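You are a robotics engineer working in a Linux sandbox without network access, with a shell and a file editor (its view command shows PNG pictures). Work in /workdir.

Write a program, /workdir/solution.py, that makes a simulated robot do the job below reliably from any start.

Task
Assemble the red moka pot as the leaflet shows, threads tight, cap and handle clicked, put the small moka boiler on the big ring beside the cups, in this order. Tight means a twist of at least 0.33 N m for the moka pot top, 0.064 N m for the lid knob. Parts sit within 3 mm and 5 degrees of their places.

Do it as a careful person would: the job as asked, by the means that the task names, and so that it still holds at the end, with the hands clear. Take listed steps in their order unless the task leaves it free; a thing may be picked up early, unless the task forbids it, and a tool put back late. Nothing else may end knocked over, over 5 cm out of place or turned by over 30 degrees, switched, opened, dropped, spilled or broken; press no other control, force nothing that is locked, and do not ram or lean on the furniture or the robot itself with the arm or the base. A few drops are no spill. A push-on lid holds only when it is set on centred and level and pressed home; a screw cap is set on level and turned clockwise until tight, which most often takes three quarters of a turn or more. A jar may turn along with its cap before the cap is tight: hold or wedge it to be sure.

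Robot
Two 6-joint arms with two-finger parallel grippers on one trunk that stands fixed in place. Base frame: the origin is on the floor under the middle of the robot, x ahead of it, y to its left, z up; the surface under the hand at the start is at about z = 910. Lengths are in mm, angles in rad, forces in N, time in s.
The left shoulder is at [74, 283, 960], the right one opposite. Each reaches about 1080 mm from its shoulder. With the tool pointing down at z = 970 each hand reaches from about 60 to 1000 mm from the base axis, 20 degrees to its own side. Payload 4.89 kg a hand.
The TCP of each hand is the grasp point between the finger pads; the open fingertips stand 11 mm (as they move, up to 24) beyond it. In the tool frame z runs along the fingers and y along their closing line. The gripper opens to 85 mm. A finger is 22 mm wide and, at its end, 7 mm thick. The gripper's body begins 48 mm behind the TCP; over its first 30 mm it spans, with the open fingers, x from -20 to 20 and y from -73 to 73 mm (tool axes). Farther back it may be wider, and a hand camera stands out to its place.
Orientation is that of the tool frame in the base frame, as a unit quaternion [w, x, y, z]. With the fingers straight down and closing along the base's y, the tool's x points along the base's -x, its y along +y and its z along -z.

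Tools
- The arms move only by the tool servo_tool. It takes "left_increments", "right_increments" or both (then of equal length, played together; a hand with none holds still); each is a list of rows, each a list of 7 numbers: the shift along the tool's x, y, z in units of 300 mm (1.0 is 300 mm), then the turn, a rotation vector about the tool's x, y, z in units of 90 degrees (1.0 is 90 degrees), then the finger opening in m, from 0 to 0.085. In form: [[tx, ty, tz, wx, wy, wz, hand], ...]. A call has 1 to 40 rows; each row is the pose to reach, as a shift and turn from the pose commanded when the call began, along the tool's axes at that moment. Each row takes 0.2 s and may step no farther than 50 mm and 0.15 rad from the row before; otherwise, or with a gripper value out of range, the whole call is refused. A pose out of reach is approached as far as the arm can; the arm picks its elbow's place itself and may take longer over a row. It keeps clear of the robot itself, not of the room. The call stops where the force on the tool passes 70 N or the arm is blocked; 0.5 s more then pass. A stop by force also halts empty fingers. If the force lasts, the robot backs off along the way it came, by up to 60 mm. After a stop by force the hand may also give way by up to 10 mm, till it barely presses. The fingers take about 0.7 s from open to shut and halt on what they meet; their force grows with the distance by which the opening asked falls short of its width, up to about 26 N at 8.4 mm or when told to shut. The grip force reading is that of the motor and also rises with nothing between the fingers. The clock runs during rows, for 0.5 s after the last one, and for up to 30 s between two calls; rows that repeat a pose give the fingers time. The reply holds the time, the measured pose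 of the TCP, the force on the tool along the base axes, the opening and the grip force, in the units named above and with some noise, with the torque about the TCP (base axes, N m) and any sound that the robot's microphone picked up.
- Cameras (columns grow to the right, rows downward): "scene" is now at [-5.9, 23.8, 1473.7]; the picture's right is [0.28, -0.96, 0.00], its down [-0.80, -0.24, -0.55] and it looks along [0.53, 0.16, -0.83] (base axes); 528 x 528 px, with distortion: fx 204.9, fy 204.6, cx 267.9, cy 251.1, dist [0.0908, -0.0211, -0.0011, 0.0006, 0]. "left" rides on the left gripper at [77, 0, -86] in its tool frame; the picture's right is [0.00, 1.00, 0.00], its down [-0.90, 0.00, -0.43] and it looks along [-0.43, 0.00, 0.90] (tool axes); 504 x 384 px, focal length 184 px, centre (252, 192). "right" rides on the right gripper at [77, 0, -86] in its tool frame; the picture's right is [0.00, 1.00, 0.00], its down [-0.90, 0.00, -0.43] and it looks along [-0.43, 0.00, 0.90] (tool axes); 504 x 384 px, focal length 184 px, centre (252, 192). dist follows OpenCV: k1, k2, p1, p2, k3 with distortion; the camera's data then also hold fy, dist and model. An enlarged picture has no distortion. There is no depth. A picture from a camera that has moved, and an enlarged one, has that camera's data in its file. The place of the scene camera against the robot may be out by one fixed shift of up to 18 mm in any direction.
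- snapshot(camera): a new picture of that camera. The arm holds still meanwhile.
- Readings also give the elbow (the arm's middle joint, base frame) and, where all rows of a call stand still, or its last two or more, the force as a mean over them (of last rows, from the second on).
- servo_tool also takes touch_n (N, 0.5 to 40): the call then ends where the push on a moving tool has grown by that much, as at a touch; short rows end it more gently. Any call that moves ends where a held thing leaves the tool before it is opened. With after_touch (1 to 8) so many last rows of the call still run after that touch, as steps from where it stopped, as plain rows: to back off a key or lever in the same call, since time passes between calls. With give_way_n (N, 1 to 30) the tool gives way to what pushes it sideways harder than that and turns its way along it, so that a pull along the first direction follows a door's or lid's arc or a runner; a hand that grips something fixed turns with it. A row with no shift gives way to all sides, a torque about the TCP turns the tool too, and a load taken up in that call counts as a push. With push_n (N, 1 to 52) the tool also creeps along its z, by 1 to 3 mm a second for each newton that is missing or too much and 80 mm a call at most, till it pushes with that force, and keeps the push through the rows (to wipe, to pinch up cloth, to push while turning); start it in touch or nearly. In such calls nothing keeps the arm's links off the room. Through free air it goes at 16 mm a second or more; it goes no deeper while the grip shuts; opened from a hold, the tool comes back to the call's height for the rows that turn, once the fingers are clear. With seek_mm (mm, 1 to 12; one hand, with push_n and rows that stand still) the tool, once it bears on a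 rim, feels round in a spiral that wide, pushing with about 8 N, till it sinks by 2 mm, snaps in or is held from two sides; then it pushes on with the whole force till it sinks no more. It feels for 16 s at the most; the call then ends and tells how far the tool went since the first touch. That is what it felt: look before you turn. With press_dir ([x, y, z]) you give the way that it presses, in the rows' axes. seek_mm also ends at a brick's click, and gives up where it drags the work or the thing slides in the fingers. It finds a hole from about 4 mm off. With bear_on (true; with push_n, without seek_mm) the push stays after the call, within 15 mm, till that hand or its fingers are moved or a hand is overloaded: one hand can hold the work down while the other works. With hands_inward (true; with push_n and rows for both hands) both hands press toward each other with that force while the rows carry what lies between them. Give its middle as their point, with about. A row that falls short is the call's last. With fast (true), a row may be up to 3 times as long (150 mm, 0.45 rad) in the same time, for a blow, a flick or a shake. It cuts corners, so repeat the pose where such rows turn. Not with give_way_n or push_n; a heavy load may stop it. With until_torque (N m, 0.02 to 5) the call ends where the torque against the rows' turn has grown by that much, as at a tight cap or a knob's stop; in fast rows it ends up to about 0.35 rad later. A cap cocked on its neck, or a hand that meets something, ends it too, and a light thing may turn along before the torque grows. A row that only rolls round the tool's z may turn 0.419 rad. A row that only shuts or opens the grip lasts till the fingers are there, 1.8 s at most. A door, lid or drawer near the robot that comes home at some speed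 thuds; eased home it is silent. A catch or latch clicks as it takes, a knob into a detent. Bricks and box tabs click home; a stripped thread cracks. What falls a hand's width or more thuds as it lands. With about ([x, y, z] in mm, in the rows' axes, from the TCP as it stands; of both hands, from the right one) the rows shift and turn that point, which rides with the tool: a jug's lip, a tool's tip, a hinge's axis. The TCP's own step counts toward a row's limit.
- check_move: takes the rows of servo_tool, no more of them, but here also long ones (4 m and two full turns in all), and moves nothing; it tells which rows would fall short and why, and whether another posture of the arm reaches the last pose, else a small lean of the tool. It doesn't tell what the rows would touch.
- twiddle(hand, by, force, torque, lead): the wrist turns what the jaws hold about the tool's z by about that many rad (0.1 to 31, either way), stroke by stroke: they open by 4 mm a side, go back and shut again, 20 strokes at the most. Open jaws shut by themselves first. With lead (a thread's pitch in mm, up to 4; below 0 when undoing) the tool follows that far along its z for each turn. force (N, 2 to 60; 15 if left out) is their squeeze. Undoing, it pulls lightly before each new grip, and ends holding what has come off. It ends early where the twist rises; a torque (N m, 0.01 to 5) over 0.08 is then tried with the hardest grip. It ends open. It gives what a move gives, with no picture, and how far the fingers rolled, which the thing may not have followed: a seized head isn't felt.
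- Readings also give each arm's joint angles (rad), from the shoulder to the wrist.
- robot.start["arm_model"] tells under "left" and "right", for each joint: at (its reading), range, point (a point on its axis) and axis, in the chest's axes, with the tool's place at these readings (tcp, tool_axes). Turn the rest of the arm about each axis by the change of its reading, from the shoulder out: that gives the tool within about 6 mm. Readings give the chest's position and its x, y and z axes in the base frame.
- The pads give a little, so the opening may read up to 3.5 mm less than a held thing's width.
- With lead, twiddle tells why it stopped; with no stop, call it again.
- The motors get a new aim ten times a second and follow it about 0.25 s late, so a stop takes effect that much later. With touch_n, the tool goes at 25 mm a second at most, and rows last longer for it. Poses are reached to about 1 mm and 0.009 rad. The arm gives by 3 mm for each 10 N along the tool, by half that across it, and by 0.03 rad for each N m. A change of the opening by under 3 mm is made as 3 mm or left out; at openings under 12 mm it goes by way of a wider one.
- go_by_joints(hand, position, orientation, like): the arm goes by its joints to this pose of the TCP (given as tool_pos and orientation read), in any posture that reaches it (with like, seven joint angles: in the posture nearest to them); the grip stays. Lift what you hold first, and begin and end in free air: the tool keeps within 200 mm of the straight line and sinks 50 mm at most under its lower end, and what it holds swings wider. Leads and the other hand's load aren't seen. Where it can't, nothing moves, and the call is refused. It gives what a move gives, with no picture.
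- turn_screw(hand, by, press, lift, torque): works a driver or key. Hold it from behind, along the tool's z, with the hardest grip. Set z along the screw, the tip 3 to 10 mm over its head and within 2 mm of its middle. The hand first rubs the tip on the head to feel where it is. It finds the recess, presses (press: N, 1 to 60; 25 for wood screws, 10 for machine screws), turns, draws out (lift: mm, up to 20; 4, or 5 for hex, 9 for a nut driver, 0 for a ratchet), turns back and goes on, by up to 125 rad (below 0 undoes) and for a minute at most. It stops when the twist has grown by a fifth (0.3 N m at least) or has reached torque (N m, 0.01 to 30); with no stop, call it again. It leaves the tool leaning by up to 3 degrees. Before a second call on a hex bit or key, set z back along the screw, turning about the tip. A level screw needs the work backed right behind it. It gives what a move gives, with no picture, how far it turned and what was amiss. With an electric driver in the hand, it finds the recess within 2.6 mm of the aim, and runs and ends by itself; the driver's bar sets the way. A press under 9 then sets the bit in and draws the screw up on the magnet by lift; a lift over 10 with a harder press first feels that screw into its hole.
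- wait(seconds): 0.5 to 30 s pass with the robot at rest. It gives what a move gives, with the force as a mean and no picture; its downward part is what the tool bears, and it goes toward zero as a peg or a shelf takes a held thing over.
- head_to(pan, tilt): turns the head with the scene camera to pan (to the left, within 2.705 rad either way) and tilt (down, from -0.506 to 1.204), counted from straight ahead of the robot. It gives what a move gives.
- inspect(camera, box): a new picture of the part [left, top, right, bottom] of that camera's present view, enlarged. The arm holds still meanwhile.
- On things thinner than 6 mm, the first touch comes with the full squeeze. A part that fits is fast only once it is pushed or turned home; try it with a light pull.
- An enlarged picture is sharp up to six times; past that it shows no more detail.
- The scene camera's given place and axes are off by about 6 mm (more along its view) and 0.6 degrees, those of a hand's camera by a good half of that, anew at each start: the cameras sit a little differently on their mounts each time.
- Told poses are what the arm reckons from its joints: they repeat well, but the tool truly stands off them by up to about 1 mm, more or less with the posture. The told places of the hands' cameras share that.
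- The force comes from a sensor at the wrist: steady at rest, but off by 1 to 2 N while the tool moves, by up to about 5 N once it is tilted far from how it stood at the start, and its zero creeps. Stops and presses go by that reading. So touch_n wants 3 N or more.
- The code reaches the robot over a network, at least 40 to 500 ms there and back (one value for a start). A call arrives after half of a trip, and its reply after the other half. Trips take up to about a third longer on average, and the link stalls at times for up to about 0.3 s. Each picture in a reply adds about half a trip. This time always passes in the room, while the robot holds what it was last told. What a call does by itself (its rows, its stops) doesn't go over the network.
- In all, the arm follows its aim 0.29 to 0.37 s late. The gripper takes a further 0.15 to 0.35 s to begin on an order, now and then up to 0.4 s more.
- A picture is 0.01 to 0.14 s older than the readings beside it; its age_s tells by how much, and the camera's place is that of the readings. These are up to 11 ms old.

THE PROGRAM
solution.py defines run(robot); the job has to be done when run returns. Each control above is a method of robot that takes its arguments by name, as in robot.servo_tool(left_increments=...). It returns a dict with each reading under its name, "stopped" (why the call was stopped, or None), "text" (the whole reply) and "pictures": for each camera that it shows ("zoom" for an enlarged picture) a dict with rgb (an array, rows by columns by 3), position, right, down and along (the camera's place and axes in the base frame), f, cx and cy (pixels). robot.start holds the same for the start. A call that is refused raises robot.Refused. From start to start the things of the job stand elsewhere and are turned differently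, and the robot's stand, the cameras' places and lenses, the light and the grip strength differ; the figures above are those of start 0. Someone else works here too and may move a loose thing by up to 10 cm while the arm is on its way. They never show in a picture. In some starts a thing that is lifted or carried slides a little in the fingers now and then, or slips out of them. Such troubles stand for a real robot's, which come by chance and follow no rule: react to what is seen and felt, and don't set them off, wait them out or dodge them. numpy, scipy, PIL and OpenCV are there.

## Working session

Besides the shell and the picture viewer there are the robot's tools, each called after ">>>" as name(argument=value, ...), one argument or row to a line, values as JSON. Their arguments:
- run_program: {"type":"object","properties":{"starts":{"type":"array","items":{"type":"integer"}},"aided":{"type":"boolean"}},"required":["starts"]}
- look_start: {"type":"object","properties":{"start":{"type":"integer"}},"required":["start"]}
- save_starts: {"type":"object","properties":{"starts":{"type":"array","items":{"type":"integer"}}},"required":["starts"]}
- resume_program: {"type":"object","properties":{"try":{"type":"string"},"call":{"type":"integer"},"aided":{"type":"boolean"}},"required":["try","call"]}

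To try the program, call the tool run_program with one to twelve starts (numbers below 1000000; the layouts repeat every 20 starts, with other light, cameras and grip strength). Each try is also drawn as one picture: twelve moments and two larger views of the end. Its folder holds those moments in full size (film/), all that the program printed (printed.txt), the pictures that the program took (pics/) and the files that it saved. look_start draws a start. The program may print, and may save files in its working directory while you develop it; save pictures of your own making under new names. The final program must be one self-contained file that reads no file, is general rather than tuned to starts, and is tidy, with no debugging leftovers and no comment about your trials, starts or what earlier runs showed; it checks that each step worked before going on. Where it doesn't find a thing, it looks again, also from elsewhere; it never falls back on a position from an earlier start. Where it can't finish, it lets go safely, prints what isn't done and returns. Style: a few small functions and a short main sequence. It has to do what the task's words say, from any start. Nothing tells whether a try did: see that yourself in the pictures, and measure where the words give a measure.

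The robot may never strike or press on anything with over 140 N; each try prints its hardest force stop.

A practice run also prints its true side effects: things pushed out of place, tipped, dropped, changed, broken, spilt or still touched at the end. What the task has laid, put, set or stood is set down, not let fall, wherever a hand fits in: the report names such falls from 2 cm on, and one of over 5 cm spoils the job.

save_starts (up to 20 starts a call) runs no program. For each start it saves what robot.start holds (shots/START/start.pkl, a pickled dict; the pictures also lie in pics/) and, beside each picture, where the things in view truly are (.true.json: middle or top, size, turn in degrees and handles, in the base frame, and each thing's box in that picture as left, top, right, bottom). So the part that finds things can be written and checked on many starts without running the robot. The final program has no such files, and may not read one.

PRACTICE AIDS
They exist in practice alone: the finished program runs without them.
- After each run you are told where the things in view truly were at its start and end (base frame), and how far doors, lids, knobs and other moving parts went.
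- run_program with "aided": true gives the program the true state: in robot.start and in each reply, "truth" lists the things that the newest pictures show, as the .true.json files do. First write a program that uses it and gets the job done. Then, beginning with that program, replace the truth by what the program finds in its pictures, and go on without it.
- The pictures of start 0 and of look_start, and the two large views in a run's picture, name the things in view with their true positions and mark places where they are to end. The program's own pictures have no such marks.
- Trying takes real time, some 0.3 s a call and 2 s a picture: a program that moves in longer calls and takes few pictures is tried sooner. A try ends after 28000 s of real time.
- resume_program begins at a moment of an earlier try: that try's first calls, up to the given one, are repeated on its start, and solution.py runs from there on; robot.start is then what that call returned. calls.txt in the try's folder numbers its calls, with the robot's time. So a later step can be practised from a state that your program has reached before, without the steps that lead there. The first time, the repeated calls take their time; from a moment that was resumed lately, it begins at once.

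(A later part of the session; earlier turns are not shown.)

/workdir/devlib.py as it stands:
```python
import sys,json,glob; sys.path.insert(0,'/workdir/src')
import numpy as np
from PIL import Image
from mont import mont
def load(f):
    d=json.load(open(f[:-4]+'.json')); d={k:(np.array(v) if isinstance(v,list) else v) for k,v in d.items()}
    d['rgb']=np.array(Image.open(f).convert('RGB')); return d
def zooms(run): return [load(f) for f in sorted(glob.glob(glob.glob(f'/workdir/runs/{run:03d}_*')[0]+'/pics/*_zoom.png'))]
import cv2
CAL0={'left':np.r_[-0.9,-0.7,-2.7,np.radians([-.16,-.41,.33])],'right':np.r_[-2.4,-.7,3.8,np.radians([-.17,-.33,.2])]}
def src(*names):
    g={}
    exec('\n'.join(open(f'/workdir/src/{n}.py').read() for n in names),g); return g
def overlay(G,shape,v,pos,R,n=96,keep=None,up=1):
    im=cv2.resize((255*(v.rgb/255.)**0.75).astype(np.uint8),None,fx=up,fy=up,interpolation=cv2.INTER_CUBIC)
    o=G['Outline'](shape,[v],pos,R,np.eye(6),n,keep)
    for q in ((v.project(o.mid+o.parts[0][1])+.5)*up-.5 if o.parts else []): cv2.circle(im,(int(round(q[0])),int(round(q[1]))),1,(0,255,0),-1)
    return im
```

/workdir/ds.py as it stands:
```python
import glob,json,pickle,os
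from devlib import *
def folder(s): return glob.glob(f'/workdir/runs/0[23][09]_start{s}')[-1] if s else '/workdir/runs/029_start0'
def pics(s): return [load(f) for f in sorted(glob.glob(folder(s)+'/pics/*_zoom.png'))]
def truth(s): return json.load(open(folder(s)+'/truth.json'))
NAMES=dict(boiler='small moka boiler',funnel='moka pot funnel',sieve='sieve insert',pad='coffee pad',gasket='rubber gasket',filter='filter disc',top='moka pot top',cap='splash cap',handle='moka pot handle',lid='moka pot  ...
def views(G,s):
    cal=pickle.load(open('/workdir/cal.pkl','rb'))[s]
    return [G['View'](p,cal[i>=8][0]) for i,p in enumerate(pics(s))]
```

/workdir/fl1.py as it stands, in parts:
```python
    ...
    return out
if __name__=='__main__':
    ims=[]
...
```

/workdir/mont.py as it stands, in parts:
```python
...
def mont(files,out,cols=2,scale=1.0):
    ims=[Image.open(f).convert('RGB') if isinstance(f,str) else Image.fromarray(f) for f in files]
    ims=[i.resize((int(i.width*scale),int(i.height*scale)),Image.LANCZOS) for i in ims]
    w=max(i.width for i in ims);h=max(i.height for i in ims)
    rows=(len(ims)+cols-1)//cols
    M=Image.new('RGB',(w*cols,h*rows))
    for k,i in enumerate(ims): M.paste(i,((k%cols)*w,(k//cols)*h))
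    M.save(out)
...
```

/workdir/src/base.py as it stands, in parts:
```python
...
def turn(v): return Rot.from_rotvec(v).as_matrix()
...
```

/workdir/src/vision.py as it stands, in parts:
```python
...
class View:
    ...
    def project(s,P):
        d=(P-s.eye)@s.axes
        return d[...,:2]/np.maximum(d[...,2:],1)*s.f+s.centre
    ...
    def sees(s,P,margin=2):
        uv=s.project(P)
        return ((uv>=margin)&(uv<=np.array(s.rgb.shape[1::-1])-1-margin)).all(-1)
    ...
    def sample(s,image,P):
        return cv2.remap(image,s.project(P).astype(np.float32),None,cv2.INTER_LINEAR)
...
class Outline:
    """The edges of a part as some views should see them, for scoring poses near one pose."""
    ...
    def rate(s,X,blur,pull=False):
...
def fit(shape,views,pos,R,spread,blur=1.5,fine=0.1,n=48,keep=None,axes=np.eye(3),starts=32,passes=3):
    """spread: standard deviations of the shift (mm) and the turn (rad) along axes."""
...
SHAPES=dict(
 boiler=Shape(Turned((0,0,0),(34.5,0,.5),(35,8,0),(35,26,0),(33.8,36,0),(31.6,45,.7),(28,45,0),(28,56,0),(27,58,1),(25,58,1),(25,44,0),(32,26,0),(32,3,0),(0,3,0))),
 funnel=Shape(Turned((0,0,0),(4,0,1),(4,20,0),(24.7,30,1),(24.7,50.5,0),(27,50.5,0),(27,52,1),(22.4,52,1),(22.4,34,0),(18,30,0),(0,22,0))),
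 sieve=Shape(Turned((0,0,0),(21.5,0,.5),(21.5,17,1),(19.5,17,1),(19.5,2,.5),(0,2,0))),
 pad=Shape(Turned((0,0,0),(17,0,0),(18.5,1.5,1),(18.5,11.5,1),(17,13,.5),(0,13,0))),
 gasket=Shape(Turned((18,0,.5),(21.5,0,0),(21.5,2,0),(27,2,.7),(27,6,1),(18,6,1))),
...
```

View /tmp/a.png

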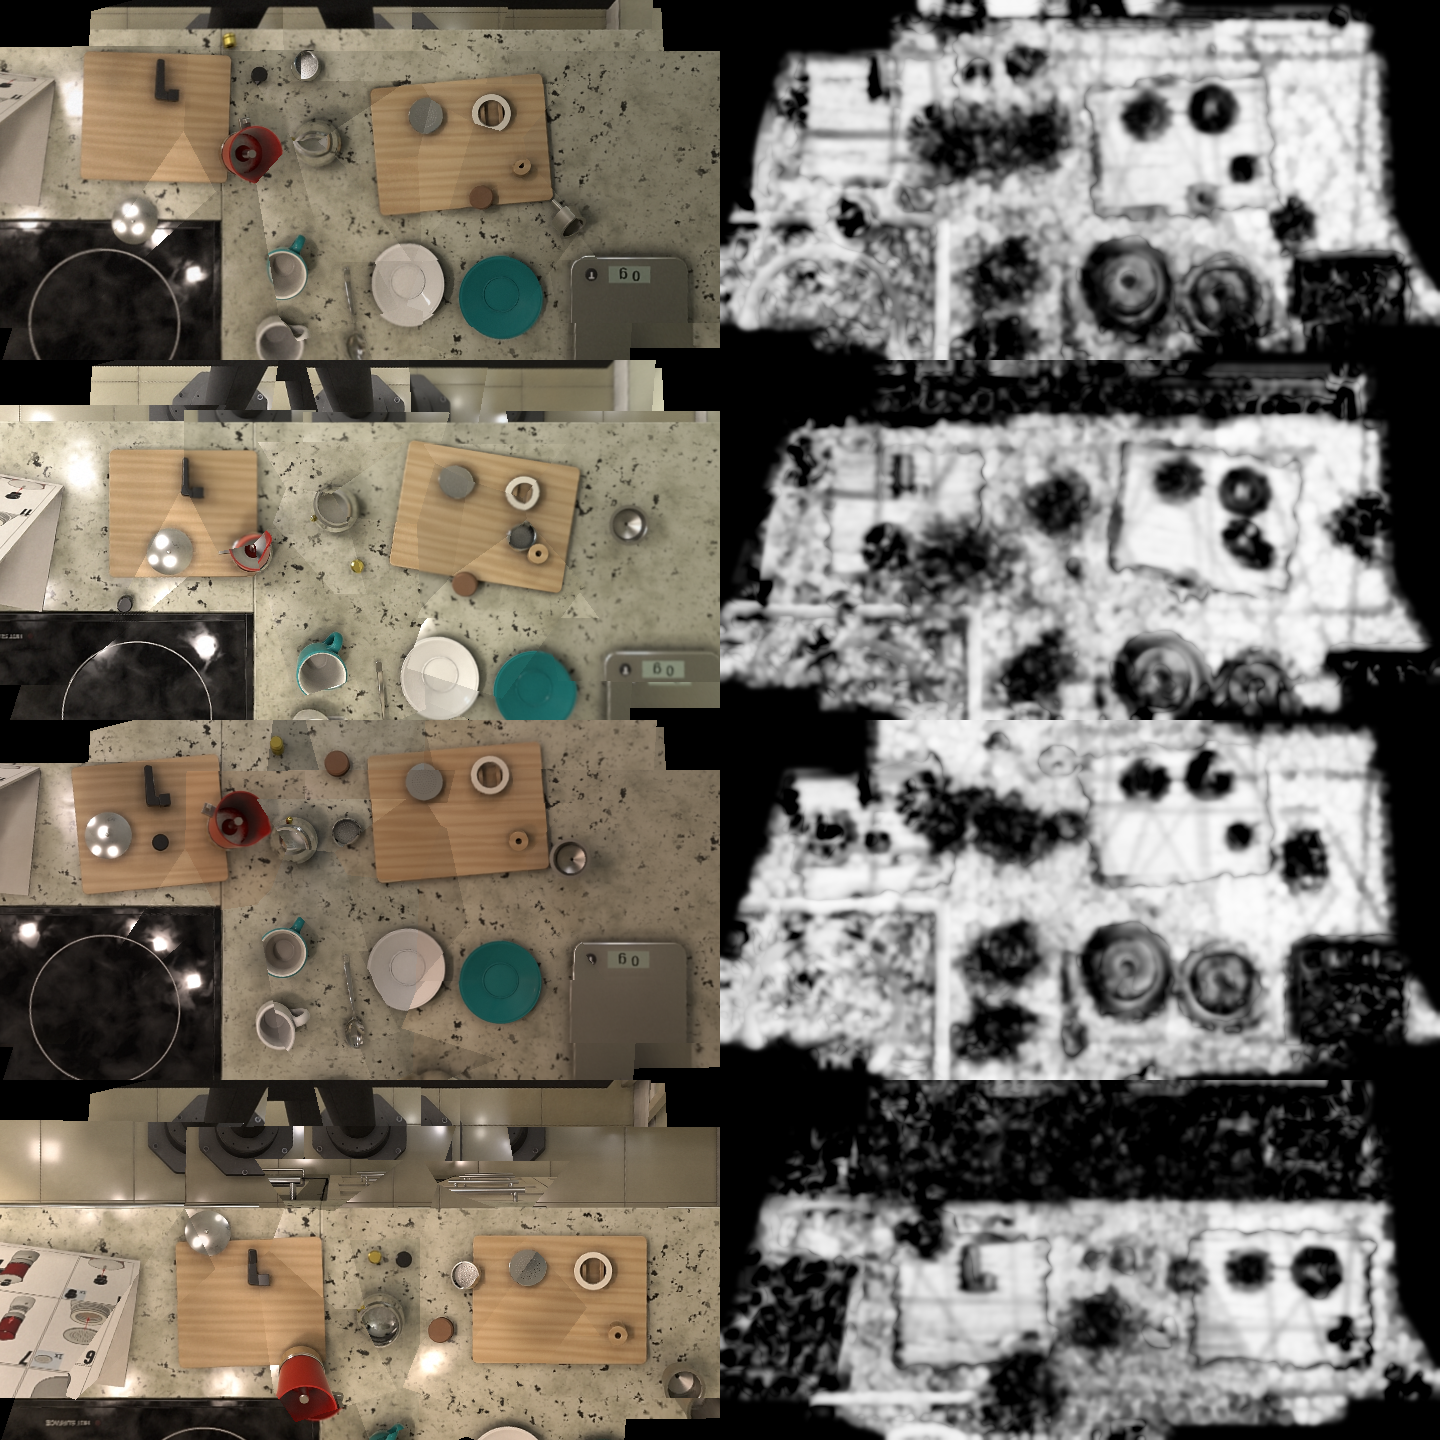

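```bash
cd /workdir; cat > col1.py <<'E'
from ds import *
import collections
np.set_printoptions(precision=2,suppress=True,linewidth=200)
G=src('base','vision','calib')
def stone(V):
    S=[]
    for v in V:
        p=cv2.GaussianBlur(v.rgb,(0,0),2)[::6,::6].reshape(-1,3).astype(float)+5
        S.append(p)
    p=np.log(np.concatenate(S)); p=p[p.mean(1)>np.percentile(p.mean(1),40)]
    t=p[:,0]-p[:,1]; 
    q=p[t<np.percentile(t,50)]
    return np.exp(np.median(q,0))
D=collections.defaultdict(list)
for s in range(20):
    V=views(G,s); T=truth(s)
    ref=[stone(V[:8]),stone(V[8:])]
    if s<6: print(s,ref,[int(stone([v]).mean()) for v in V])
    for n,N in list(NAMES.items())+[('wood','short beech board')]:
        t=T[N]; c=np.array(t['centre']); a=np.arange(12)*np.pi/6
        r,dz=dict(boiler=(20,29),funnel=(15,26),sieve=(13,8),pad=(11,6.5),gasket=(22.5,3),filter=(15,2),top=(18,40),cap=(4,7),handle=(3,8),lid=(20,0),knob=(6,10),wood=(50,4))[n]
        if n=='handle': c=c+[0,-9,0]
        P=c+np.c_[r*np.cos(a),r*np.sin(a),0*a+dz]; C=[]
        for i,v in enumerate(V):
            if v.sees(P).all(): C.append(np.log((v.sample(v.rgb,P[None])[0]+5.)/ref[i>=8]))
        if not C: print('unseen',s,n); continue
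        C=np.concatenate(C); f=np.c_[C.mean(1),C[:,0]-C[:,1],C[:,1]-C[:,2]]
        D[n].append(np.median(f,0))
for n,v in D.items():
    v=np.array(v); print(f'{n:8s} med',np.median(v,0),'min',v.min(0),'max',v.max(0),'sd',v.std(0))
E
python3 col1.py
```

```text
0 [array([136., 135., 116.]), array([126., 123., 105.])] [127, 132, 124, 122, 138, 133, 141, 144, 137, 140, 118, 110, 117, 119, 110]
1 [array([153., 143., 119.]), array([159., 151., 131.])] [141, 137, 140, 132, 138, 138, 139, 132, 154, 143, 134, 149, 138, 157, 150]
2 [array([146., 144., 126.]), array([142., 134., 115.])] [130, 138, 137, 134, 127, 141, 140, 135, 153, 143, 116, 121, 115, 136, 135]
3 [array([168., 153., 125.]), array([179., 162., 131.])] [141, 138, 142, 152, 157, 149, 168, 149, 187, 161, 153, 152, 155, 167, 145]
4 [array([143., 136., 115.]), array([157., 147., 124.])] [114, 130, 127, 131, 121, 147, 142, 137, 151, 152, 126, 137, 153, 154, 131]
5 [array([138., 123., 104.]), array([135., 121., 101.])] [116, 129, 108, 123, 113, 127, 135, 116, 120, 122, 108, 115, 119, 128, 109]
unseen 13 funnel
boiler   med [-0.61  0.   -0.02] min [-0.78 -0.01 -0.04] max [-0.53  0.01  0.02] sd [0.06 0.   0.02]
funnel   med [-0.65  0.02 -0.01] min [-0.81  0.01 -0.02] max [-0.3   0.03  0.  ] sd [0.11 0.01 0.01]
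sieve    med [-0.5   0.   -0.03] min [-0.71 -0.01 -0.12] max [0.06 0.02 0.02] sd [0.19 0.01 0.04]
pad      med [-0.54  0.25  0.14] min [-0.74  0.24  0.13] max [-0.35  0.26  0.15] sd [0.08 0.01 0.01]
gasket   med [ 0.26  0.01 -0.05] min [ 0.17 -0.01 -0.06] max [ 0.32  0.02 -0.03] sd [0.03 0.01 0.01]
filter   med [-0.2  -0.   -0.06] min [-0.37 -0.02 -0.08] max [ 0.02  0.01 -0.01] sd [0.11 0.01 0.02]
top      med [-1.5   0.63 -0.01] min [-1.65  0.27 -0.05] max [-0.93  1.07  0.04] sd [0.15 0.21 0.03]
cap      med [-0.24  0.08  0.6 ] min [-0.4  -0.01  0.41] max [0.17 0.09 0.64] sd [0.16 0.02 0.05]
handle   med [-0.92  0.01 -0.11] min [-1.19 -0.   -0.15] max [-0.43  0.02 -0.07] sd [0.22 0.01 0.02]
lid      med [-0.06  0.   -0.06] min [-0.3  -0.03 -0.09] max [0.15 0.01 0.  ] sd [0.13 0.01 0.02]
knob     med [-1.08  0.   -0.1 ] min [-1.32 -0.02 -0.13] max [-0.37  0.03 -0.07] sd [0.25 0.01 0.02]
wood     med [-0.11  0.15  0.13] min [-0.29  0.09  0.08] max [0.12 0.16 0.16] sd [0.09 0.02 0.02]
```

```bash
cd /workdir; cat > src/detect.py <<'E'
def stone_colour(pics):
    p=np.log(np.concatenate([cv2.GaussianBlur(p['rgb'],(0,0),2)[::6,::6].reshape(-1,3) for p in pics])+5.)
    p=p[p.mean(1)>np.percentile(p.mean(1),40)]
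    red=p[:,0]-p[:,1]
    return np.median(p[red<np.median(red)],0)

def colours(view,white):
    if 'c' not in view.__dict__:
        c=np.log(cv2.GaussianBlur(view.rgb,(0,0),1.5)+5.)-white
        view.c=np.dstack([c.mean(-1),c[...,0]-c[...,1],c[...,1]-c[...,2]]).astype(np.float32)
    return view.c

LOOKS=dict(
 boiler=((0,0,45),(-2,-.08,-.15),(-.1,.1,.12)),
 funnel=((0,0,42),(-2,-.08,-.15),(.3,.1,.12)),
 sieve=((0,0,10),(-2,-.08,-.2),(.5,.1,.12)),
 pad=((0,0,9),(-1.1,.19,.05),(-.1,.4,.25)),
 gasket=((22.5,0,5),(0,-.08,-.15),(.8,.08,.04)),
 filter=((0,0,4),(-.9,-.08,-.2),(.8,.08,.05)),
 top=((-20,0,55),(-3,.2,-.2),(.5,2,.3)),
 cap=((0,0,9),(-1.5,-.1,.25),(.8,.25,1.2)),
 handle=((21,0,0),(-3,-.08,-.3),(-.2,.08,.02)),
 lid=((0,0,10),(-.9,-.08,-.2),(.8,.08,.05)),
 knob=((0,0,14),(-3,-.08,-.3),(-.2,.08,.02)),
)
def looks_right(name,views,P,R):
    probe,lo,hi=LOOKS[name]; Q=(P+R@probe)[None]; votes=seen=0
    for v in views:
        c=v.sample(colours(v,v.white),Q)[0]; s=v.sees(Q)[0]
        votes=votes+(s&((c>lo)&(c<hi)).all(-1)); seen=seen+s
    return votes>=np.maximum(1,seen/2)

def best_views(views,P,n=5):
    V=[v for v in views if v.sees(P,15)]
    return sorted(V,key=lambda v:np.linalg.norm(v.eye-P)/v.f)[:n]

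def search(name,views,lo,hi,poses,count=6,tile=64,blur=2.2):
    shape=SHAPES[name]; found=[]
    cell=np.mgrid[2-tile/2:tile/2:4,2-tile/2:tile/2:4].reshape(2,-1).T
    for x,y in itertools.product(*(np.arange(a+tile/2,b+tile/2,tile) for a,b in zip(lo,hi))):
        V=best_views(views,np.array([x,y,910+shape.height*.7]))
        if len(V)<2: continue
        for R,heights in poses:
            X=np.concatenate([np.c_[cell,np.full(len(cell),z-heights[0])] for z in heights]); at=np.array([x,y,heights[0]])
            X=X[looks_right(name,V,at+X,R)]
            if len(X):
                score=Outline(shape,V,at,R,np.eye(6)[:,:3],24).rate(X,blur)
                k=score.argmax(); found.append((score[k],at+X[k],R))
    out=[]
    for s,p,R in sorted(found,key=lambda f:-f[0]):
        if all(np.linalg.norm(p-q)>15 for _,q,_ in out): out.append((s,p,R))
    return out[:count]
E
cat > det1.py <<'E'
from ds import *
import time,sys
G=src('base','vision','calib','detect'); globals().update({k:G[k] for k in 'SHAPES fit search turn Z best_views'.split()})
np.set_printoptions(precision=1,suppress=True,linewidth=200)
SHAPES['top']=G['Shape'](SHAPES['top'].solids[0])
def getviews(s):
    V=views(G,s); P=[v.pic for v in V]; w=[G['stone_colour'](P[:8]),G['stone_colour'](P[8:])]
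    for i,v in enumerate(V): v.white=w[i>=8]
    return V
if __name__=='__main__':
  for s in map(int,sys.argv[1:]):
    V=getviews(s); T=truth(s); line=f'{s}:'
    for n in NAMES:
        t=time.time(); S=SHAPES[n]
        if n=='handle': poses=[(turn(Z*a)@turn([k*np.pi/2,0,0]),[918,926]) for a in np.arange(0,6.28,.2) for k in (1,-1)]
        else: poses=[(np.eye(3),[911,918,926] if n in('gasket','filter') else [911,917])]
        C=search(n,V,(260,-450),(800,640),poses); t1=time.time()-t; F=[]
        for sc,p,R in C:
            q,Rq,f=fit(S,best_views(V,p+R[:,2]*S.height*.7),p,R,[3,3,3,.15,.15,.1*(n=='handle')],blur=2,fine=.5,n=32,starts=8,passes=2)
            c=q+Rq@([11.5,0,-14] if n=='handle' else [0,0,S.height/2])
            F.append((f,sc,np.linalg.norm(c-T[NAMES[n]]['centre'])))
        good=[f for f in F if f[2]<8]; bad=[f for f in F if f[2]>15]
        line+=f' {n} '+(f'{max(good)[0]*100:.0f}#{F.index(max(good))}' if good else 'MISS')+(f'/{max(bad)[0]*100:.0f}' if bad else '')
        if s==0: print(n,t1,time.time()-t)
    print(line,flush=True)
E
export OMP_NUM_THREADS=1 OPENBLAS_NUM_THREADS=1; (python3 det1.py 0 1 2 3 4 5 6 7 8 9 > /tmp/d1 & python3 det1.py 10 11 12 13 14 15 16 17 18 19 > /tmp/d2; wait); cat /tmp/d1 /tmp/d2
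```

```text
Still running in the background as job /tmp/bash_jobs.1000/25c6a03d3945 (pid 3509).
```

```bash
cat /tmp/d1 /tmp/d2
```

```text
boiler 1.7550275325775146 2.133775472640991
funnel 0.926185131072998 1.128659963607788
sieve 1.5301077365875244 1.6967992782592773
pad 0.07190394401550293 0.10081243515014648
gasket 0.6316664218902588 0.7748537063598633
filter 0.8961658477783203 0.9960074424743652
top 0.11777210235595703 0.31456828117370605
cap 0.07330942153930664 0.10522627830505371
handle 77.46636700630188 77.6637601852417
lid 0.8867528438568115 1.0587835311889648
knob 0.7269494533538818 0.859731912612915
0: boiler 31#0/37 funnel 48#3/35 sieve MISS/20 pad 42#0 gasket 64#0/23 filter 41#1/36 top 40#0/12 cap 33#0 handle 46#0/19 lid 36#0/24 knob 52#0/24
1: boiler 36#0/41 funnel 45#2/41 sieve 42#0/32 pad 60#0/1 gasket 66#0/33 filter 60#0/42 top 40#0/18 cap 38#0 handle 49#0/27 lid 47#1/33 knob 48#0/24
2: boiler 42#0/43 funnel 42#4/42 sieve 36#0/22 pad 51#0/13 gasket 67#0/23 filter 54#0/36 top 47#0/6 cap 36#0/3 handle 50#0/20 lid 59#0/29 knob 57#0/20
3: boiler 40#0/42 funnel 39#2/40 sieve 41#0/23 pad 48#0/27 gasket 69#0/20 filter 46#1/36 top 44#0/7 cap 42#0 handle 50#0/24 lid 44#1/24 knob 54#0/20
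4: boiler 33#1/36 funnel MISS/36 sieve 35#0/24 pad 49#0/14 gasket 67#0/19 filter 48#0/32 top 38#0/11 cap 23#0 handle 47#0/23 lid 38#0/23 knob 46#0/22
5: boiler 37#0/40 funnel 51#2/40 sieve 37#0/25 pad 60#0/10 gasket 65#0/26 filter 58#0/34 top 41#0/14 cap 35#0/19 handle 47#0/30 lid 50#0/25 knob 44#0/22
10: boiler 38#1/39 funnel 41#2/46 sieve 37#0/26 pad 48#0/7 gasket 68#0/28 filter 56#0/34 top 43#0/10 cap 34#0 handle 53#0/18 lid 42#0/21 knob 59#0/20
11: boiler 36#0/39 funnel 42#1/37 sieve 34#0/30 pad 57#0 gasket 66#0/24 filter 43#1/40 top 44#0/9 cap 34#0 handle 48#0/22 lid 30#1/26 knob 52#0/26
12: boiler 37#0/39 funnel 38#3/37 sieve 34#0/23 pad 39#0 gasket 66#0/30 filter 47#1/39 top 53#0/9 cap 39#0 handle 50#0/27 lid 31#1/25 knob 54#0/20
13: boiler 37#0/40 funnel 38#2/40 sieve 38#0/23 pad 57#0/54 gasket 67#0/24 filter 52#0/56 top 50#0/11 cap 38#0/22 handle 56#0/25 lid 42#0/19 knob 49#0/20
14: boiler 40#0/20 funnel 43#1/36 sieve 33#0/28 pad 56#0/25 gasket 64#0/18 filter 44#0/41 top 48#0/6 cap 46#0/23 handle 55#0/30 lid 49#0/22 knob MISS/25
15: boiler 38#0/44 funnel 49#2/42 sieve 43#0/21 pad 47#0/54 gasket 65#0/23 filter 55#0/35 top 43#0/19 cap 39#0/18 handle 49#0/25 lid 44#2/34 knob 65#0/24
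16: boiler 41#0/41 funnel 42#3/41 sieve 41#0/26 pad 63#0/14 gasket 67#0/16 filter 59#0/34 top 38#0/5 cap 41#0/19 handle 47#0/26 lid 39#0/25 knob 64#0/23
```

```bash
cd /workdir; kill -- -$(cat /tmp/bash_jobs.1000/25c6a03d3945/pid); cat > det2.py <<'E'
from det1 import *
for s in map(int,sys.argv[1:]):
    V=getviews(s); T=truth(s)
    for n in ('boiler','funnel','sieve','pad','filter','lid','knob'):
        S=SHAPES[n]; poses=[(np.eye(3),[911,918,926] if n in('gasket','filter') else [911,917])]
        C=search(n,V,(260,-450),(800,640),poses,count=12); F=[]
        for sc,p,R in C:
            W=best_views(V,p+R[:,2]*S.height*.7)
            q,Rq,f=fit(S,W,p,R,[3,3,3,.15,.15,0],blur=2,fine=.5,n=32,starts=8,passes=2)
            c=q+Rq@[0,0,S.height/2]
            d,who=min((np.linalg.norm(c[:2]-t['centre'][:2]),k) for k,t in T.items() if 'centre' in t)
            a=np.arange(12)*np.pi/6; r=22.5 if n=='gasket' else S.radius*.55
            P=q+np.c_[r*np.cos(a),r*np.sin(a),0*a+S.height*(.5 if n=='lid' else .9)]@Rq.T
            col=np.concatenate([v.sample(G['colours'](v,v.white),P[None])[0] for v in W])
            F.append((f,who if d<25 else '-',d,q[2],np.degrees(np.arccos(Rq[2,2])),np.median(col,0),col[:,0].std(),len(W),np.linalg.norm(c-T[NAMES[n]]['centre'])<8))
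        g=max([f[0] for f in F if f[-1]],default=0)
        for f in F:
            if f[0]>=g*.85 and f[0]>.25: print(s,n,'OK ' if f[-1] else 'BAD',f'{f[0]:.2f} {f[1].replace(" ","_")} {f[2]:.0f} z{f[3]:.0f} t{f[4]:.0f} col {f[5][0]:.2f} {f[5][1]:.2f} {f[5][2]:.2f} sd {f[6]:.2f} n{f[7]}',flush=True)
        if g==0: print(s,n,'MISS',T[NAMES[n]]['centre'],T[NAMES[n]]['tilt'])
E
export OMP_NUM_THREADS=1 OPENBLAS_NUM_THREADS=1; (python3 det2.py 0 1 2 3 4 5 6 7 8 9 > /tmp/d1 & python3 det2.py 10 11 12 13 14 15 16 17 18 19 > /tmp/d2; wait); cat /tmp/d1 /tmp/d2 > /tmp/d3; grep MISS /tmp/d3; python3 - <<'E'
import collections,numpy as np
D=collections.defaultdict(list)
for l in open('/tmp/d3'):
    w=l.split()
    if w[2]=='MISS': continue
    D[w[1],w[2],w[4]].append([float(w[3]),float(w[6][1:]),float(w[7][1:]),*map(float,w[9:12]),float(w[13]),int(w[14][1:])])
for k,v in sorted(D.items()):
    v=np.array(v); print(*k,len(v),' '.join(f'{n}[{a:g},{b:g}]' for n,a,b in zip('f z t br rg gb sd n'.split(),v.min(0),v.max(0))))
E
```

```text
0 sieve MISS [381.0, 521.0, 918.0] 0
4 funnel MISS [578.0, 391.0, 927.0] 56
boiler BAD - 10 f[0.33,0.42] z[908,911] t[1,13] br[-0.5,-0.4] rg[0.01,0.03] gb[-0.09,-0.02] sd[0.19,0.26] n[1,5]
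boiler BAD espresso_cup 9 f[0.32,0.43] z[908,918] t[1,14] br[-0.61,-0.36] rg[0.01,0.02] gb[-0.08,-0.02] sd[0.19,0.28] n[2,5]
boiler OK small_moka_boiler 10 f[0.31,0.42] z[907,911] t[0,6] br[-0.72,-0.57] rg[-0.01,0.01] gb[-0.03,0.02] sd[0.31,0.48] n[5,5]
filter BAD - 2 f[0.36,0.43] z[943,952] t[5,10] br[-0.51,-0.44] rg[0.01,0.02] gb[-0.09,-0.06] sd[0.19,0.21] n[3,5]
filter BAD kitchen_scale_tare_button 1 f[0.42,0.42] z[923,923] t[8,8] br[-0.63,-0.63] rg[0.02,0.02] gb[0.03,0.03] sd[0.11,0.11] n[2,2]
filter BAD small_moka_boiler 1 f[0.4,0.4] z[938,938] t[14,14] br[-0.52,-0.52] rg[0.01,0.01] gb[0.02,0.02] sd[0.23,0.23] n[5,5]
filter OK filter_disc 10 f[0.41,0.63] z[925,926] t[0,1] br[-0.27,0.01] rg[-0.02,0] gb[-0.07,-0.03] sd[0.09,0.35] n[5,5]
funnel BAD - 8 f[0.35,0.46] z[913,921] t[5,14] br[-0.55,-0.48] rg[0.01,0.04] gb[-0.08,-0.01] sd[0.18,0.29] n[2,5]
funnel BAD espresso_cup 4 f[0.34,0.42] z[915,921] t[6,15] br[-0.54,-0.37] rg[0.01,0.02] gb[-0.08,-0.05] sd[0.17,0.29] n[3,5]
funnel BAD small_moka_boiler 6 f[0.36,0.4] z[908,917] t[5,11] br[-0.65,-0.56] rg[-0.02,0.01] gb[-0.03,0] sd[0.26,0.37] n[5,5]
funnel OK moka_pot_funnel 9 f[0.38,0.51] z[909,917] t[0,2] br[-0.85,-0.46] rg[0.01,0.03] gb[-0.03,0.01] sd[0.22,0.5] n[2,5]
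knob OK lid_knob 8 f[0.46,0.59] z[910,919] t[2,6] br[-1.3,-0.69] rg[0,0.02] gb[-0.12,-0.07] sd[0.11,0.39] n[4,5]
lid BAD espresso_cup 1 f[0.28,0.28] z[919,919] t[28,28] br[-0.29,-0.29] rg[0.01,0.01] gb[-0.07,-0.07] sd[0.33,0.33] n[3,3]
lid BAD small_moka_boiler 1 f[0.26,0.26] z[901,901] t[8,8] br[-0.47,-0.47] rg[0.01,0.01] gb[0.03,0.03] sd[0.21,0.21] n[5,5]
lid OK moka_pot_lid 8 f[0.3,0.59] z[911,919] t[0,12] br[-0.23,0.19] rg[-0.01,0.01] gb[-0.1,0.01] sd[0.25,0.29] n[1,5]
pad BAD rubber_gasket 1 f[0.54,0.54] z[922,922] t[4,4] br[-0.64,-0.64] rg[0.16,0.16] gb[0.17,0.17] sd[0.17,0.17] n[5,5]
pad OK coffee_pad 11 f[0.39,0.6] z[909,918] t[1,19] br[-0.76,-0.49] rg[0.24,0.26] gb[0.13,0.15] sd[0.03,0.15] n[4,5]
sieve BAD moka_pot_funnel 1 f[0.3,0.3] z[926,926] t[13,13] br[-0.49,-0.49] rg[0.02,0.02] gb[-0,-0] sd[0.32,0.32] n[4,4]
sieve OK sieve_insert 9 f[0.34,0.42] z[907,915] t[3,13] br[-0.59,0.06] rg[-0.01,0.01] gb[-0.11,0.02] sd[0.17,0.53] n[4,5]Traceback (most recent call last):
  File "/workdir/det2.py", line 14, in <module>
    col=np.concatenate([v.sample(G['colours'](v,v.white),P[None])[0] for v in W])
ValueError: need at least one array to concatenate
Traceback (most recent call last):
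  File "/workdir/det2.py", line 14, in <module>
    col=np.concatenate([v.sample(G['colours'](v,v.white),P[None])[0] for v in W])
ValueError: need at least one array to concatenate
```

```bash
cd /workdir; python3 - <<'E'
from ds import *
G=src('base')
for s in range(20):
    T=truth(s); b=T['moka pot leaflet']; y=np.radians(b['yaw']); o=[]
    ring=T['big ring beside the cups']['top']
    for n,N in NAMES.items():
        a=T[N]; c=np.array(a['centre']); d=c[:2]-b['centre'][:2]
        q=np.array([[np.cos(y),np.sin(y)],[-np.sin(y),np.cos(y)]])@d
        gap=np.linalg.norm(np.maximum(abs(q)-np.array(b['size'][:2])/2,0)); r=np.linalg.norm(c[:2]-[60,420])
        if gap<130 or r>840 or r<330: o.append(f'{n} ({c[0]:.0f},{c[1]:.0f}) r{r:.0f} gap{gap:.0f} v{q[1]:.0f}')
    print(s,ring[:2],b['centre'][:2],b['yaw'],'; '.join(o))
for z in (925,945,1000,1060,1100):
  print(z,[max(r for r in range(600,1100,2) if G['ik']('left',np.array([60+r*.7071,420-r*.7071,z]),G['tilt_to']([np.sin(t)*.7071,-np.sin(t)*.7071,-np.cos(t)])) is not None) for t in np.radians([0,5,10,15,20,25,30])])
mont([folder(14)+'/pics/045_scene.png',folder(14)+'/pics/043_right.png',pics(14)[8]['rgb'],pics(14)[9]['rgb'],pics(14)[14]['rgb'],folder(3)+'/pics/045_scene.png'],'/tmp/a.png',3,1)
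E
```

```text
0 [745.0, -195.0] [441.0, -502.0] -98.0 
1 [745.0, -345.0] [453.0, -635.0] -95.0 lid (585,-303) r894 gap132 v103
2 [745.0, -195.0] [447.0, -516.0] -100.0 lid (333,-205) r682 gap104 v-166
3 [745.0, -245.0] [455.0, -537.0] -99.0 gasket (380,361) r325 gap676 v-215; top (392,-249) r747 gap65 v-107; lid (579,-249) r847 gap94 v77
4 [745.0, -295.0] [445.0, -589.0] -98.0 lid (587,-249) r852 gap146 v93
5 [695.0, -245.0] [397.0, -575.0] -97.0 gasket (355,349) r303 gap704 v-154; top (403,-236) r740 gap127 v-35
6 [745.0, -195.0] [447.0, -472.0] -98.0 lid (532,-177) r761 gap94 v43
7 [795.0, -295.0] [504.0, -577.0] -95.0 lid (389,-279) r773 gap89 v-141
8 [795.0, -295.0] [497.0, -618.0] -98.0 lid (627,-320) r932 gap103 v87
9 [845.0, -145.0] [558.0, -454.0] -98.0 
10 [845.0, -245.0] [543.0, -541.0] -98.0 lid (657,-256) r902 gap88 v73; knob (574,-206) r810 gap126 v-16
11 [795.0, -245.0] [514.0, -539.0] -98.0 lid (502,-258) r809 gap67 v-51
12 [795.0, -245.0] [506.0, -577.0] -100.0 knob (622,-260) r882 gap122 v59
13 [895.0, -145.0] [598.0, -461.0] -98.0 lid (488,-139) r704 gap110 v-154Traceback (most recent call last):
  File "<stdin>", line 4, in <module>
KeyError: 'moka pot leaflet'
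```

View /tmp/a.png

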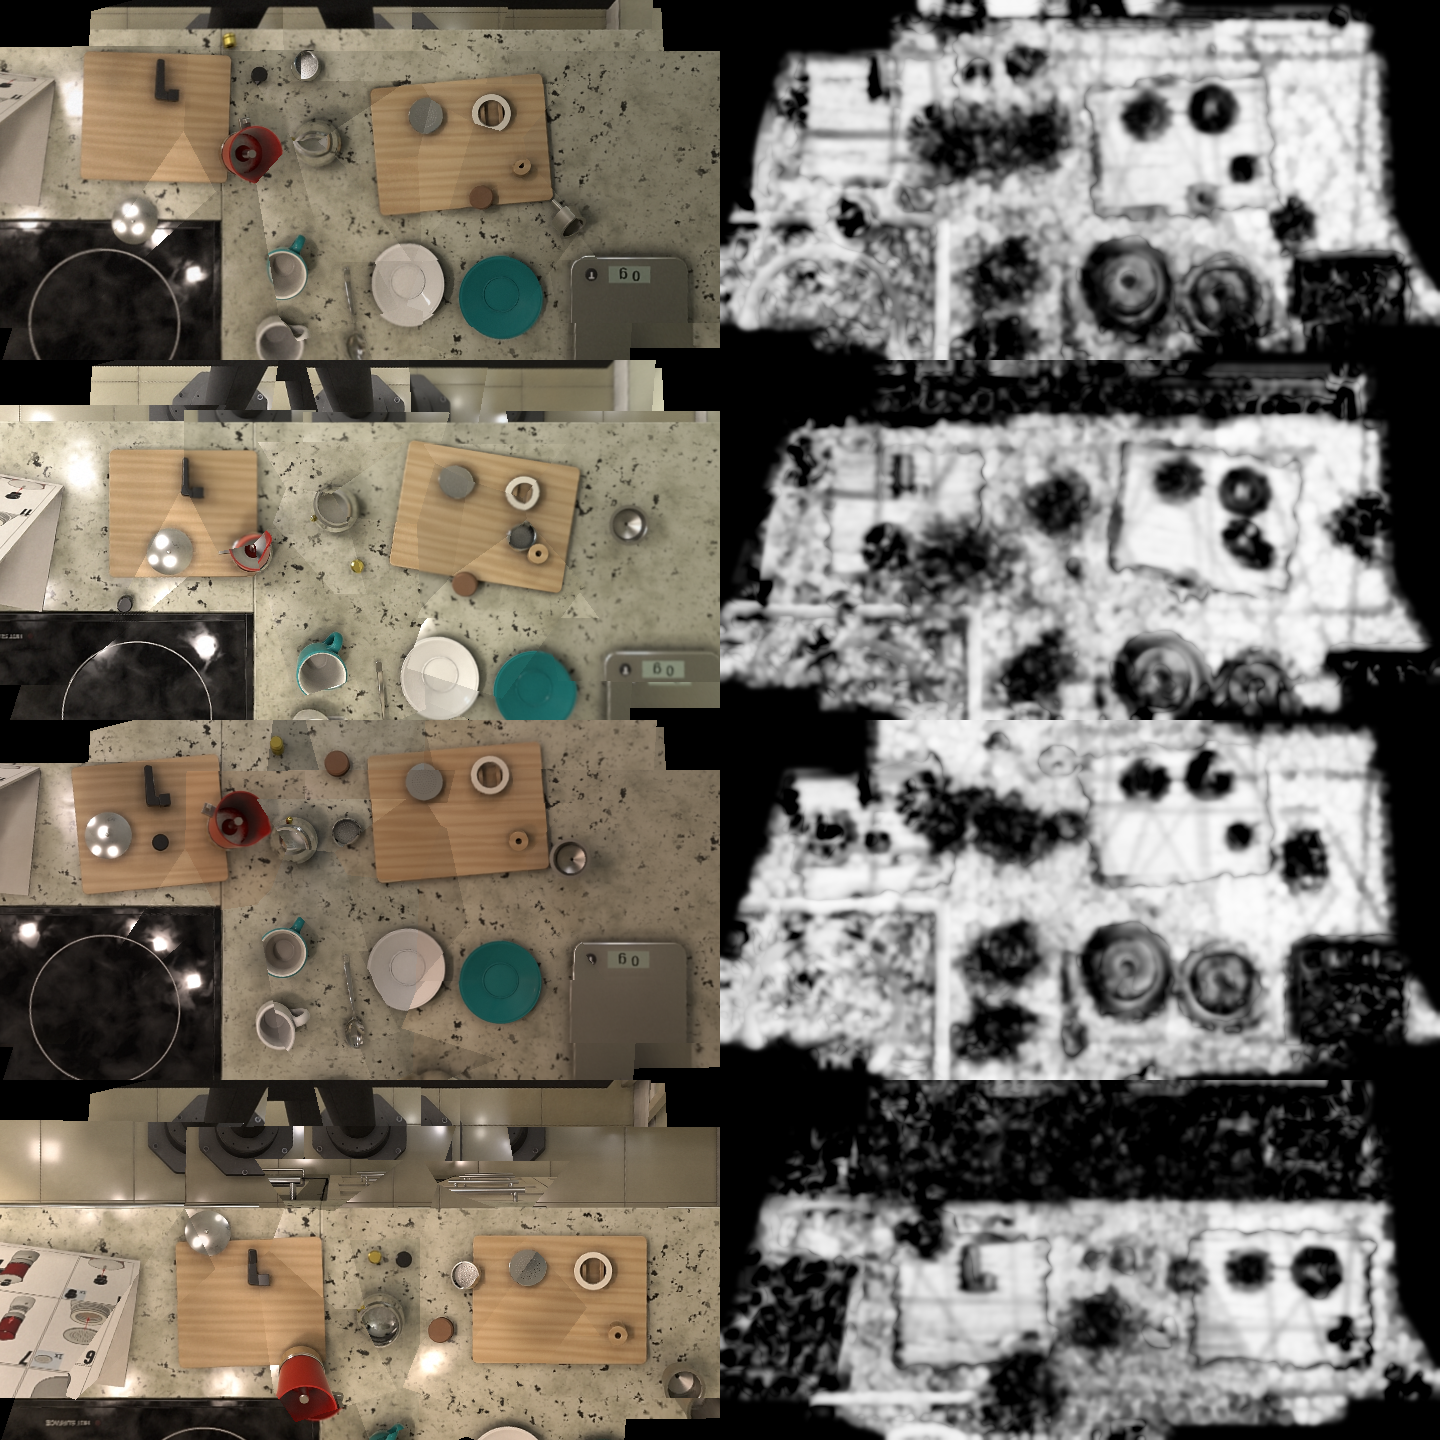

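```bash
cd /workdir; python3 - <<'E'
from ds import *
G=src('base')
for s in range(14,20):
    T=truth(s); ring=T['big ring beside the cups']['top']; b=T.get('moka pot leaflet',dict(centre=[ring[0]-295,ring[1]-300],yaw=-98,size=[420,193])); y=np.radians(b['yaw']); o=[]
    for n,N in NAMES.items():
        a=T[N]; c=np.array(a['centre']); d=c[:2]-b['centre'][:2]
        q=np.array([[np.cos(y),np.sin(y)],[-np.sin(y),np.cos(y)]])@d
        gap=np.linalg.norm(np.maximum(abs(q)-np.array(b['size'][:2])/2,0)); r=np.linalg.norm(c[:2]-[60,420])
        if gap<130 or r>840 or r<330: o.append(f'{n} ({c[0]:.0f},{c[1]:.0f}) r{r:.0f} gap{gap:.0f} v{q[1]:.0f}')
    print(s,ring[:2],b['centre'][:2],b['yaw'],'; '.join(o))
for z in (925,945,1000,1060,1100):
  print(z,[max(r for r in range(600,1100,2) if G['ik']('left',np.array([60+r*.7071,420-r*.7071,z]),G['tilt_to']([np.sin(t)*.7071,-np.sin(t)*.7071,-np.cos(t)])) is not None) for t in np.radians([0,5,10,15,20,25,30])])
mont([folder(14)+'/pics/045_scene.png',folder(14)+'/pics/043_right.png',pics(14)[8]['rgb'],folder(3)+'/pics/045_scene.png',folder(13)+'/pics/043_right.png',folder(13)+'/pics/045_scene.png'],'/tmp/b.png',3,.9)
E
```

```text
14 [895.0, -345.0] [600.0, -645.0] -98 lid (690,-327) r977 gap117 v45; knob (564,-381) r946 gap46 v-72
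15 [745.0, -345.0] [455.0, -626.0] -100.0 top (544,-296) r864 gap130 v30
16 [695.0, -295.0] [406.0, -610.0] -96.0 gasket (349,283) r320 gap674 v-150; lid (434,-288) r801 gap113 v-6
17 [895.0, -295.0] [604.0, -583.0] -100.0 lid (666,-200) r867 gap178 v-5; knob (722,-100) r842 gap286 v32
18 [845.0, -195.0] [556.0, -497.0] -96.0 lid (640,-186) r839 gap108 v51; knob (557,-227) r816 gap59 v-27
19 [745.0, -295.0] [449.0, -585.0] -98.0 lid (575,-298) r884 gap92 v85
925 [900, 922, 946, 966, 988, 1006, 1024]
945 [894, 918, 940, 962, 984, 1002, 1020]
1000 [876, 900, 924, 946, 968, 990, 1010]
1060 [852, 876, 902, 926, 948, 970, 992]
1100 [832, 858, 884, 908, 932, 956, 978]Traceback (most recent call last):
  File "<stdin>", line 13, in <module>
  File "/workdir/mont.py", line 4, in mont
    ims=[Image.open(f).convert('RGB') if isinstance(f,str) else Image.fromarray(f) for f in files]
         ~~~~~~~~~~^^^
    fp = builtins.open(filename, "rb")
FileNotFoundError: [Errno 2] No such file or directory: '/workdir/runs/030_start14/pics/045_scene.png'
```

View /tmp/b.png

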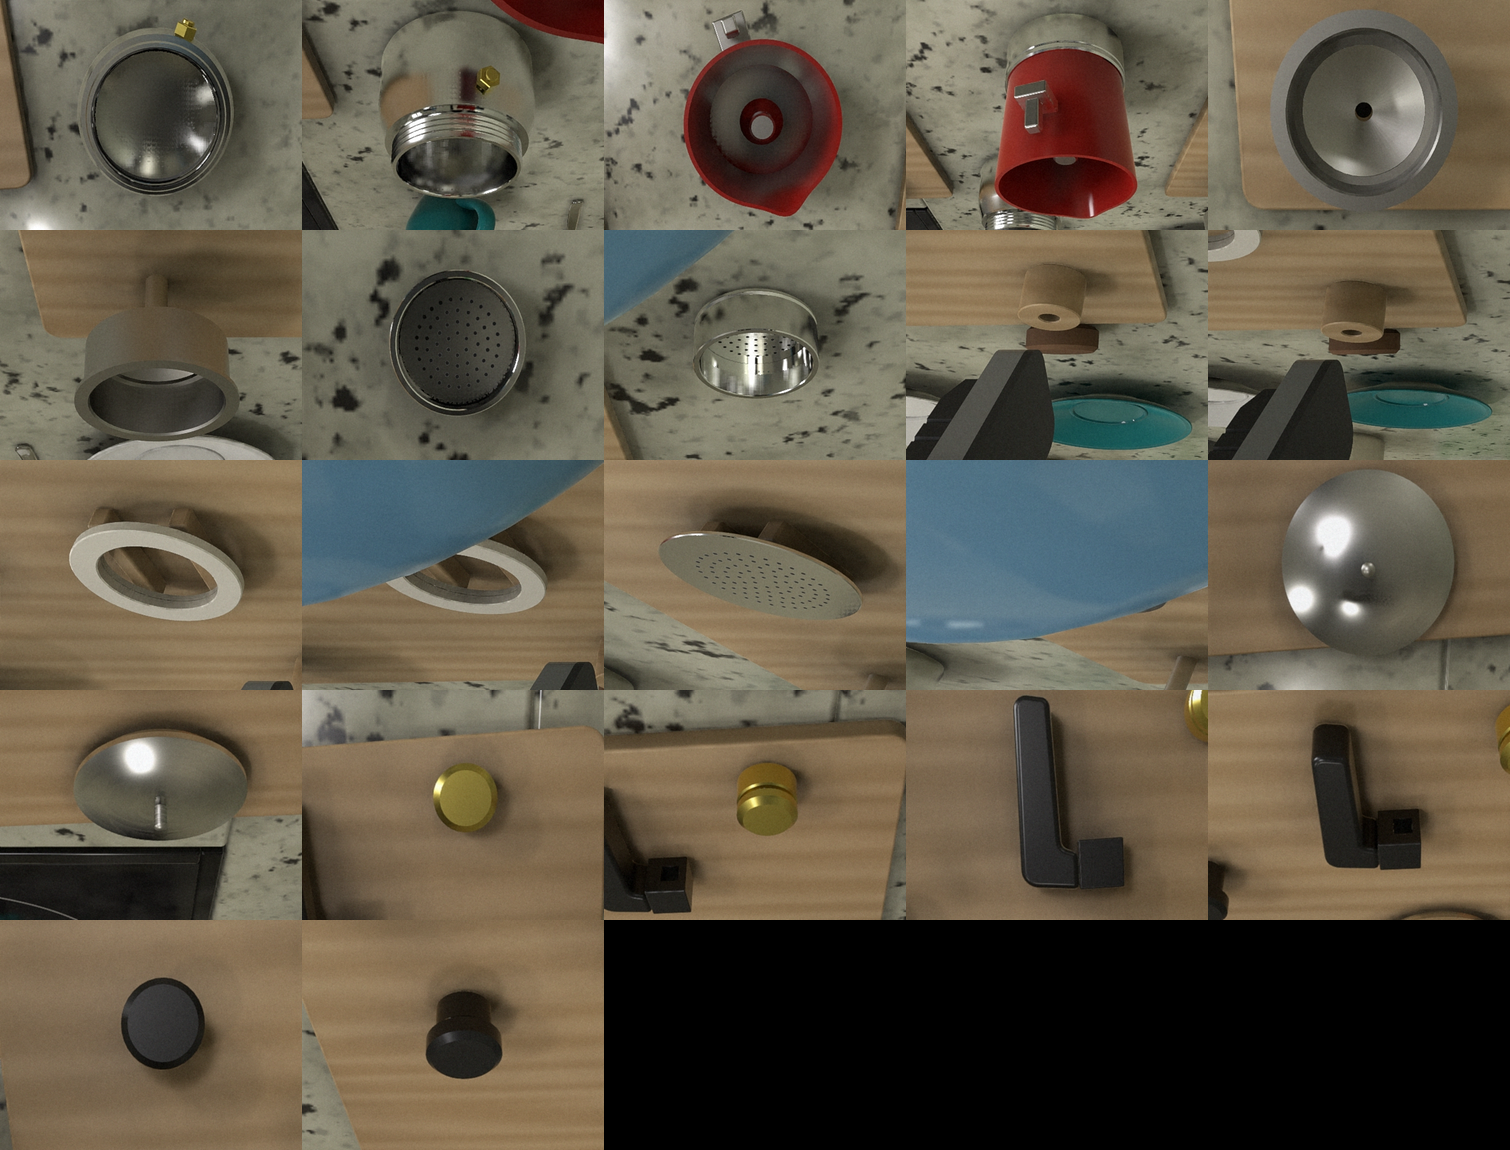

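```bash
cd /workdir; python3 - <<'E'
from ds import *
f=lambda s,c:sorted(glob.glob(folder(s)+f'/pics/*_{c}.png'))[-1]
mont([f(14,'scene'),f(14,'right'),pics(14)[8]['rgb'],f(3,'scene'),f(13,'right'),f(13,'scene')],'/tmp/c.png',3,.9)
E
```

```text
(no output)
```

View /tmp/c.png

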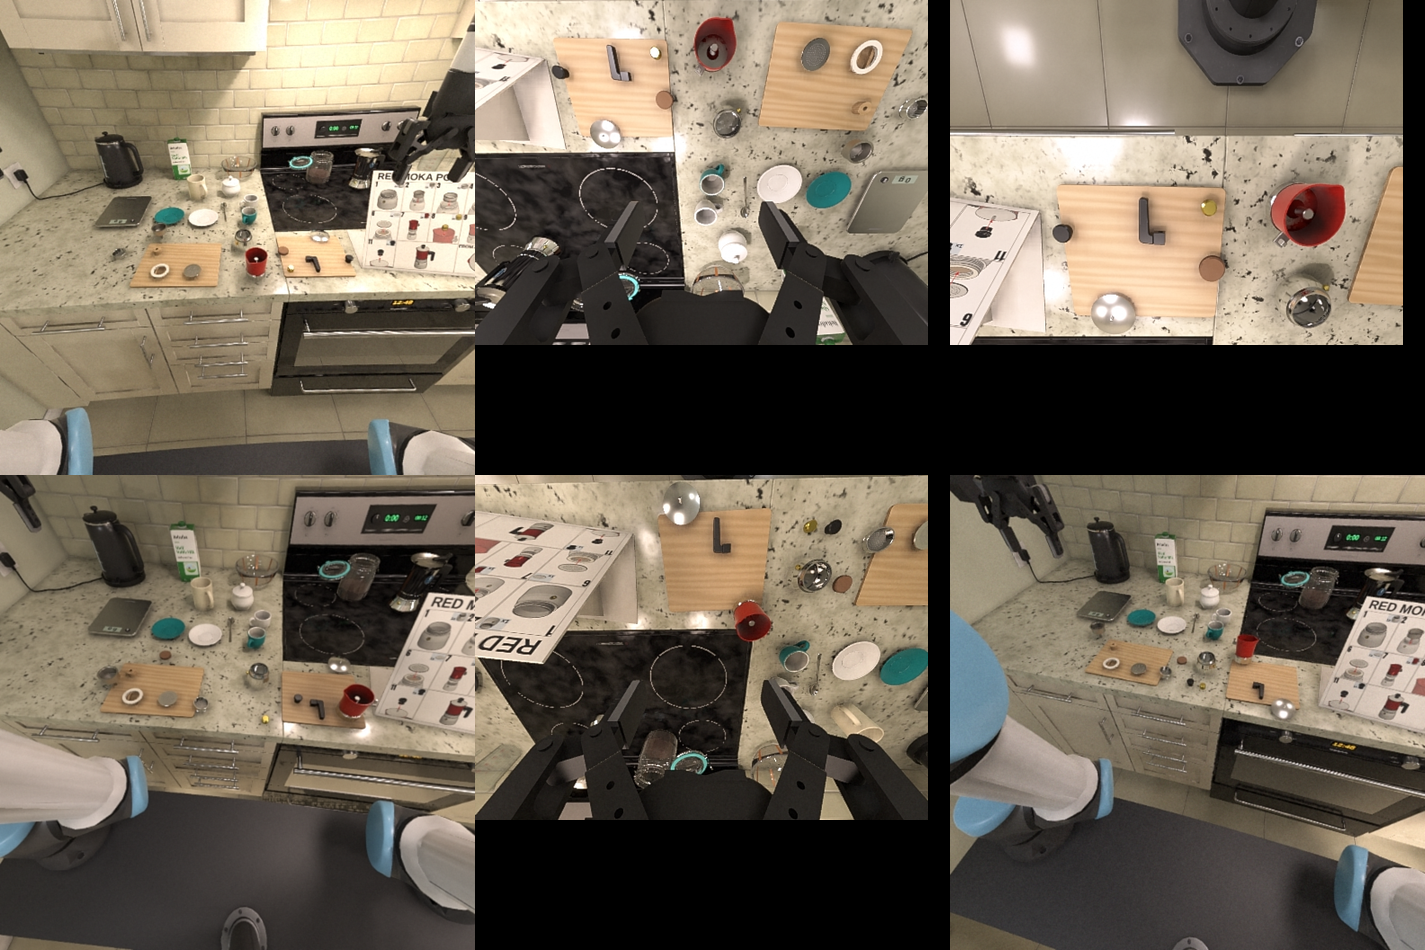

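```bash
cd /workdir; python3 - <<'E'
from ds import *
G=src('base','vision'); ims=[]
f=lambda s,c:sorted(glob.glob(folder(s)+f'/pics/*_{c}.png'))[-1]
for s in (13,9):
    b=truth(s)['moka pot leaflet']; y=np.radians(b['yaw']); R=G['turn']([0,0,y]); cal=pickle.load(open('cal.pkl','rb'))[s]
    V=views(G,s)
    for v in (G['View'](load(f(s,'right')),cal[1][0]),V[8],V[7]):
        im=cv2.resize(v.rgb,None,fx=1.25,fy=1.25,interpolation=cv2.INTER_CUBIC)
        def line(a,c,col):
            P=np.array([a,c],float)@R.T+[*b['centre'][:2],910]; q=(v.project(P)*1.25).astype(int); cv2.line(im,tuple(q[0]),tuple(q[1]),col,1)
        line((-210,-96,0),(0,-96,0),(0,255,0)); line((-210,-96,0),(-210,96,0),(0,255,0)); line((-210,-96,0),(-210,40,265),(255,0,0)); line((-210,40,265),(0,40,265),(255,0,0))
        ims.append(im)
mont(ims,'/tmp/c.png',3,1)
E
```

```text
(no output)
```

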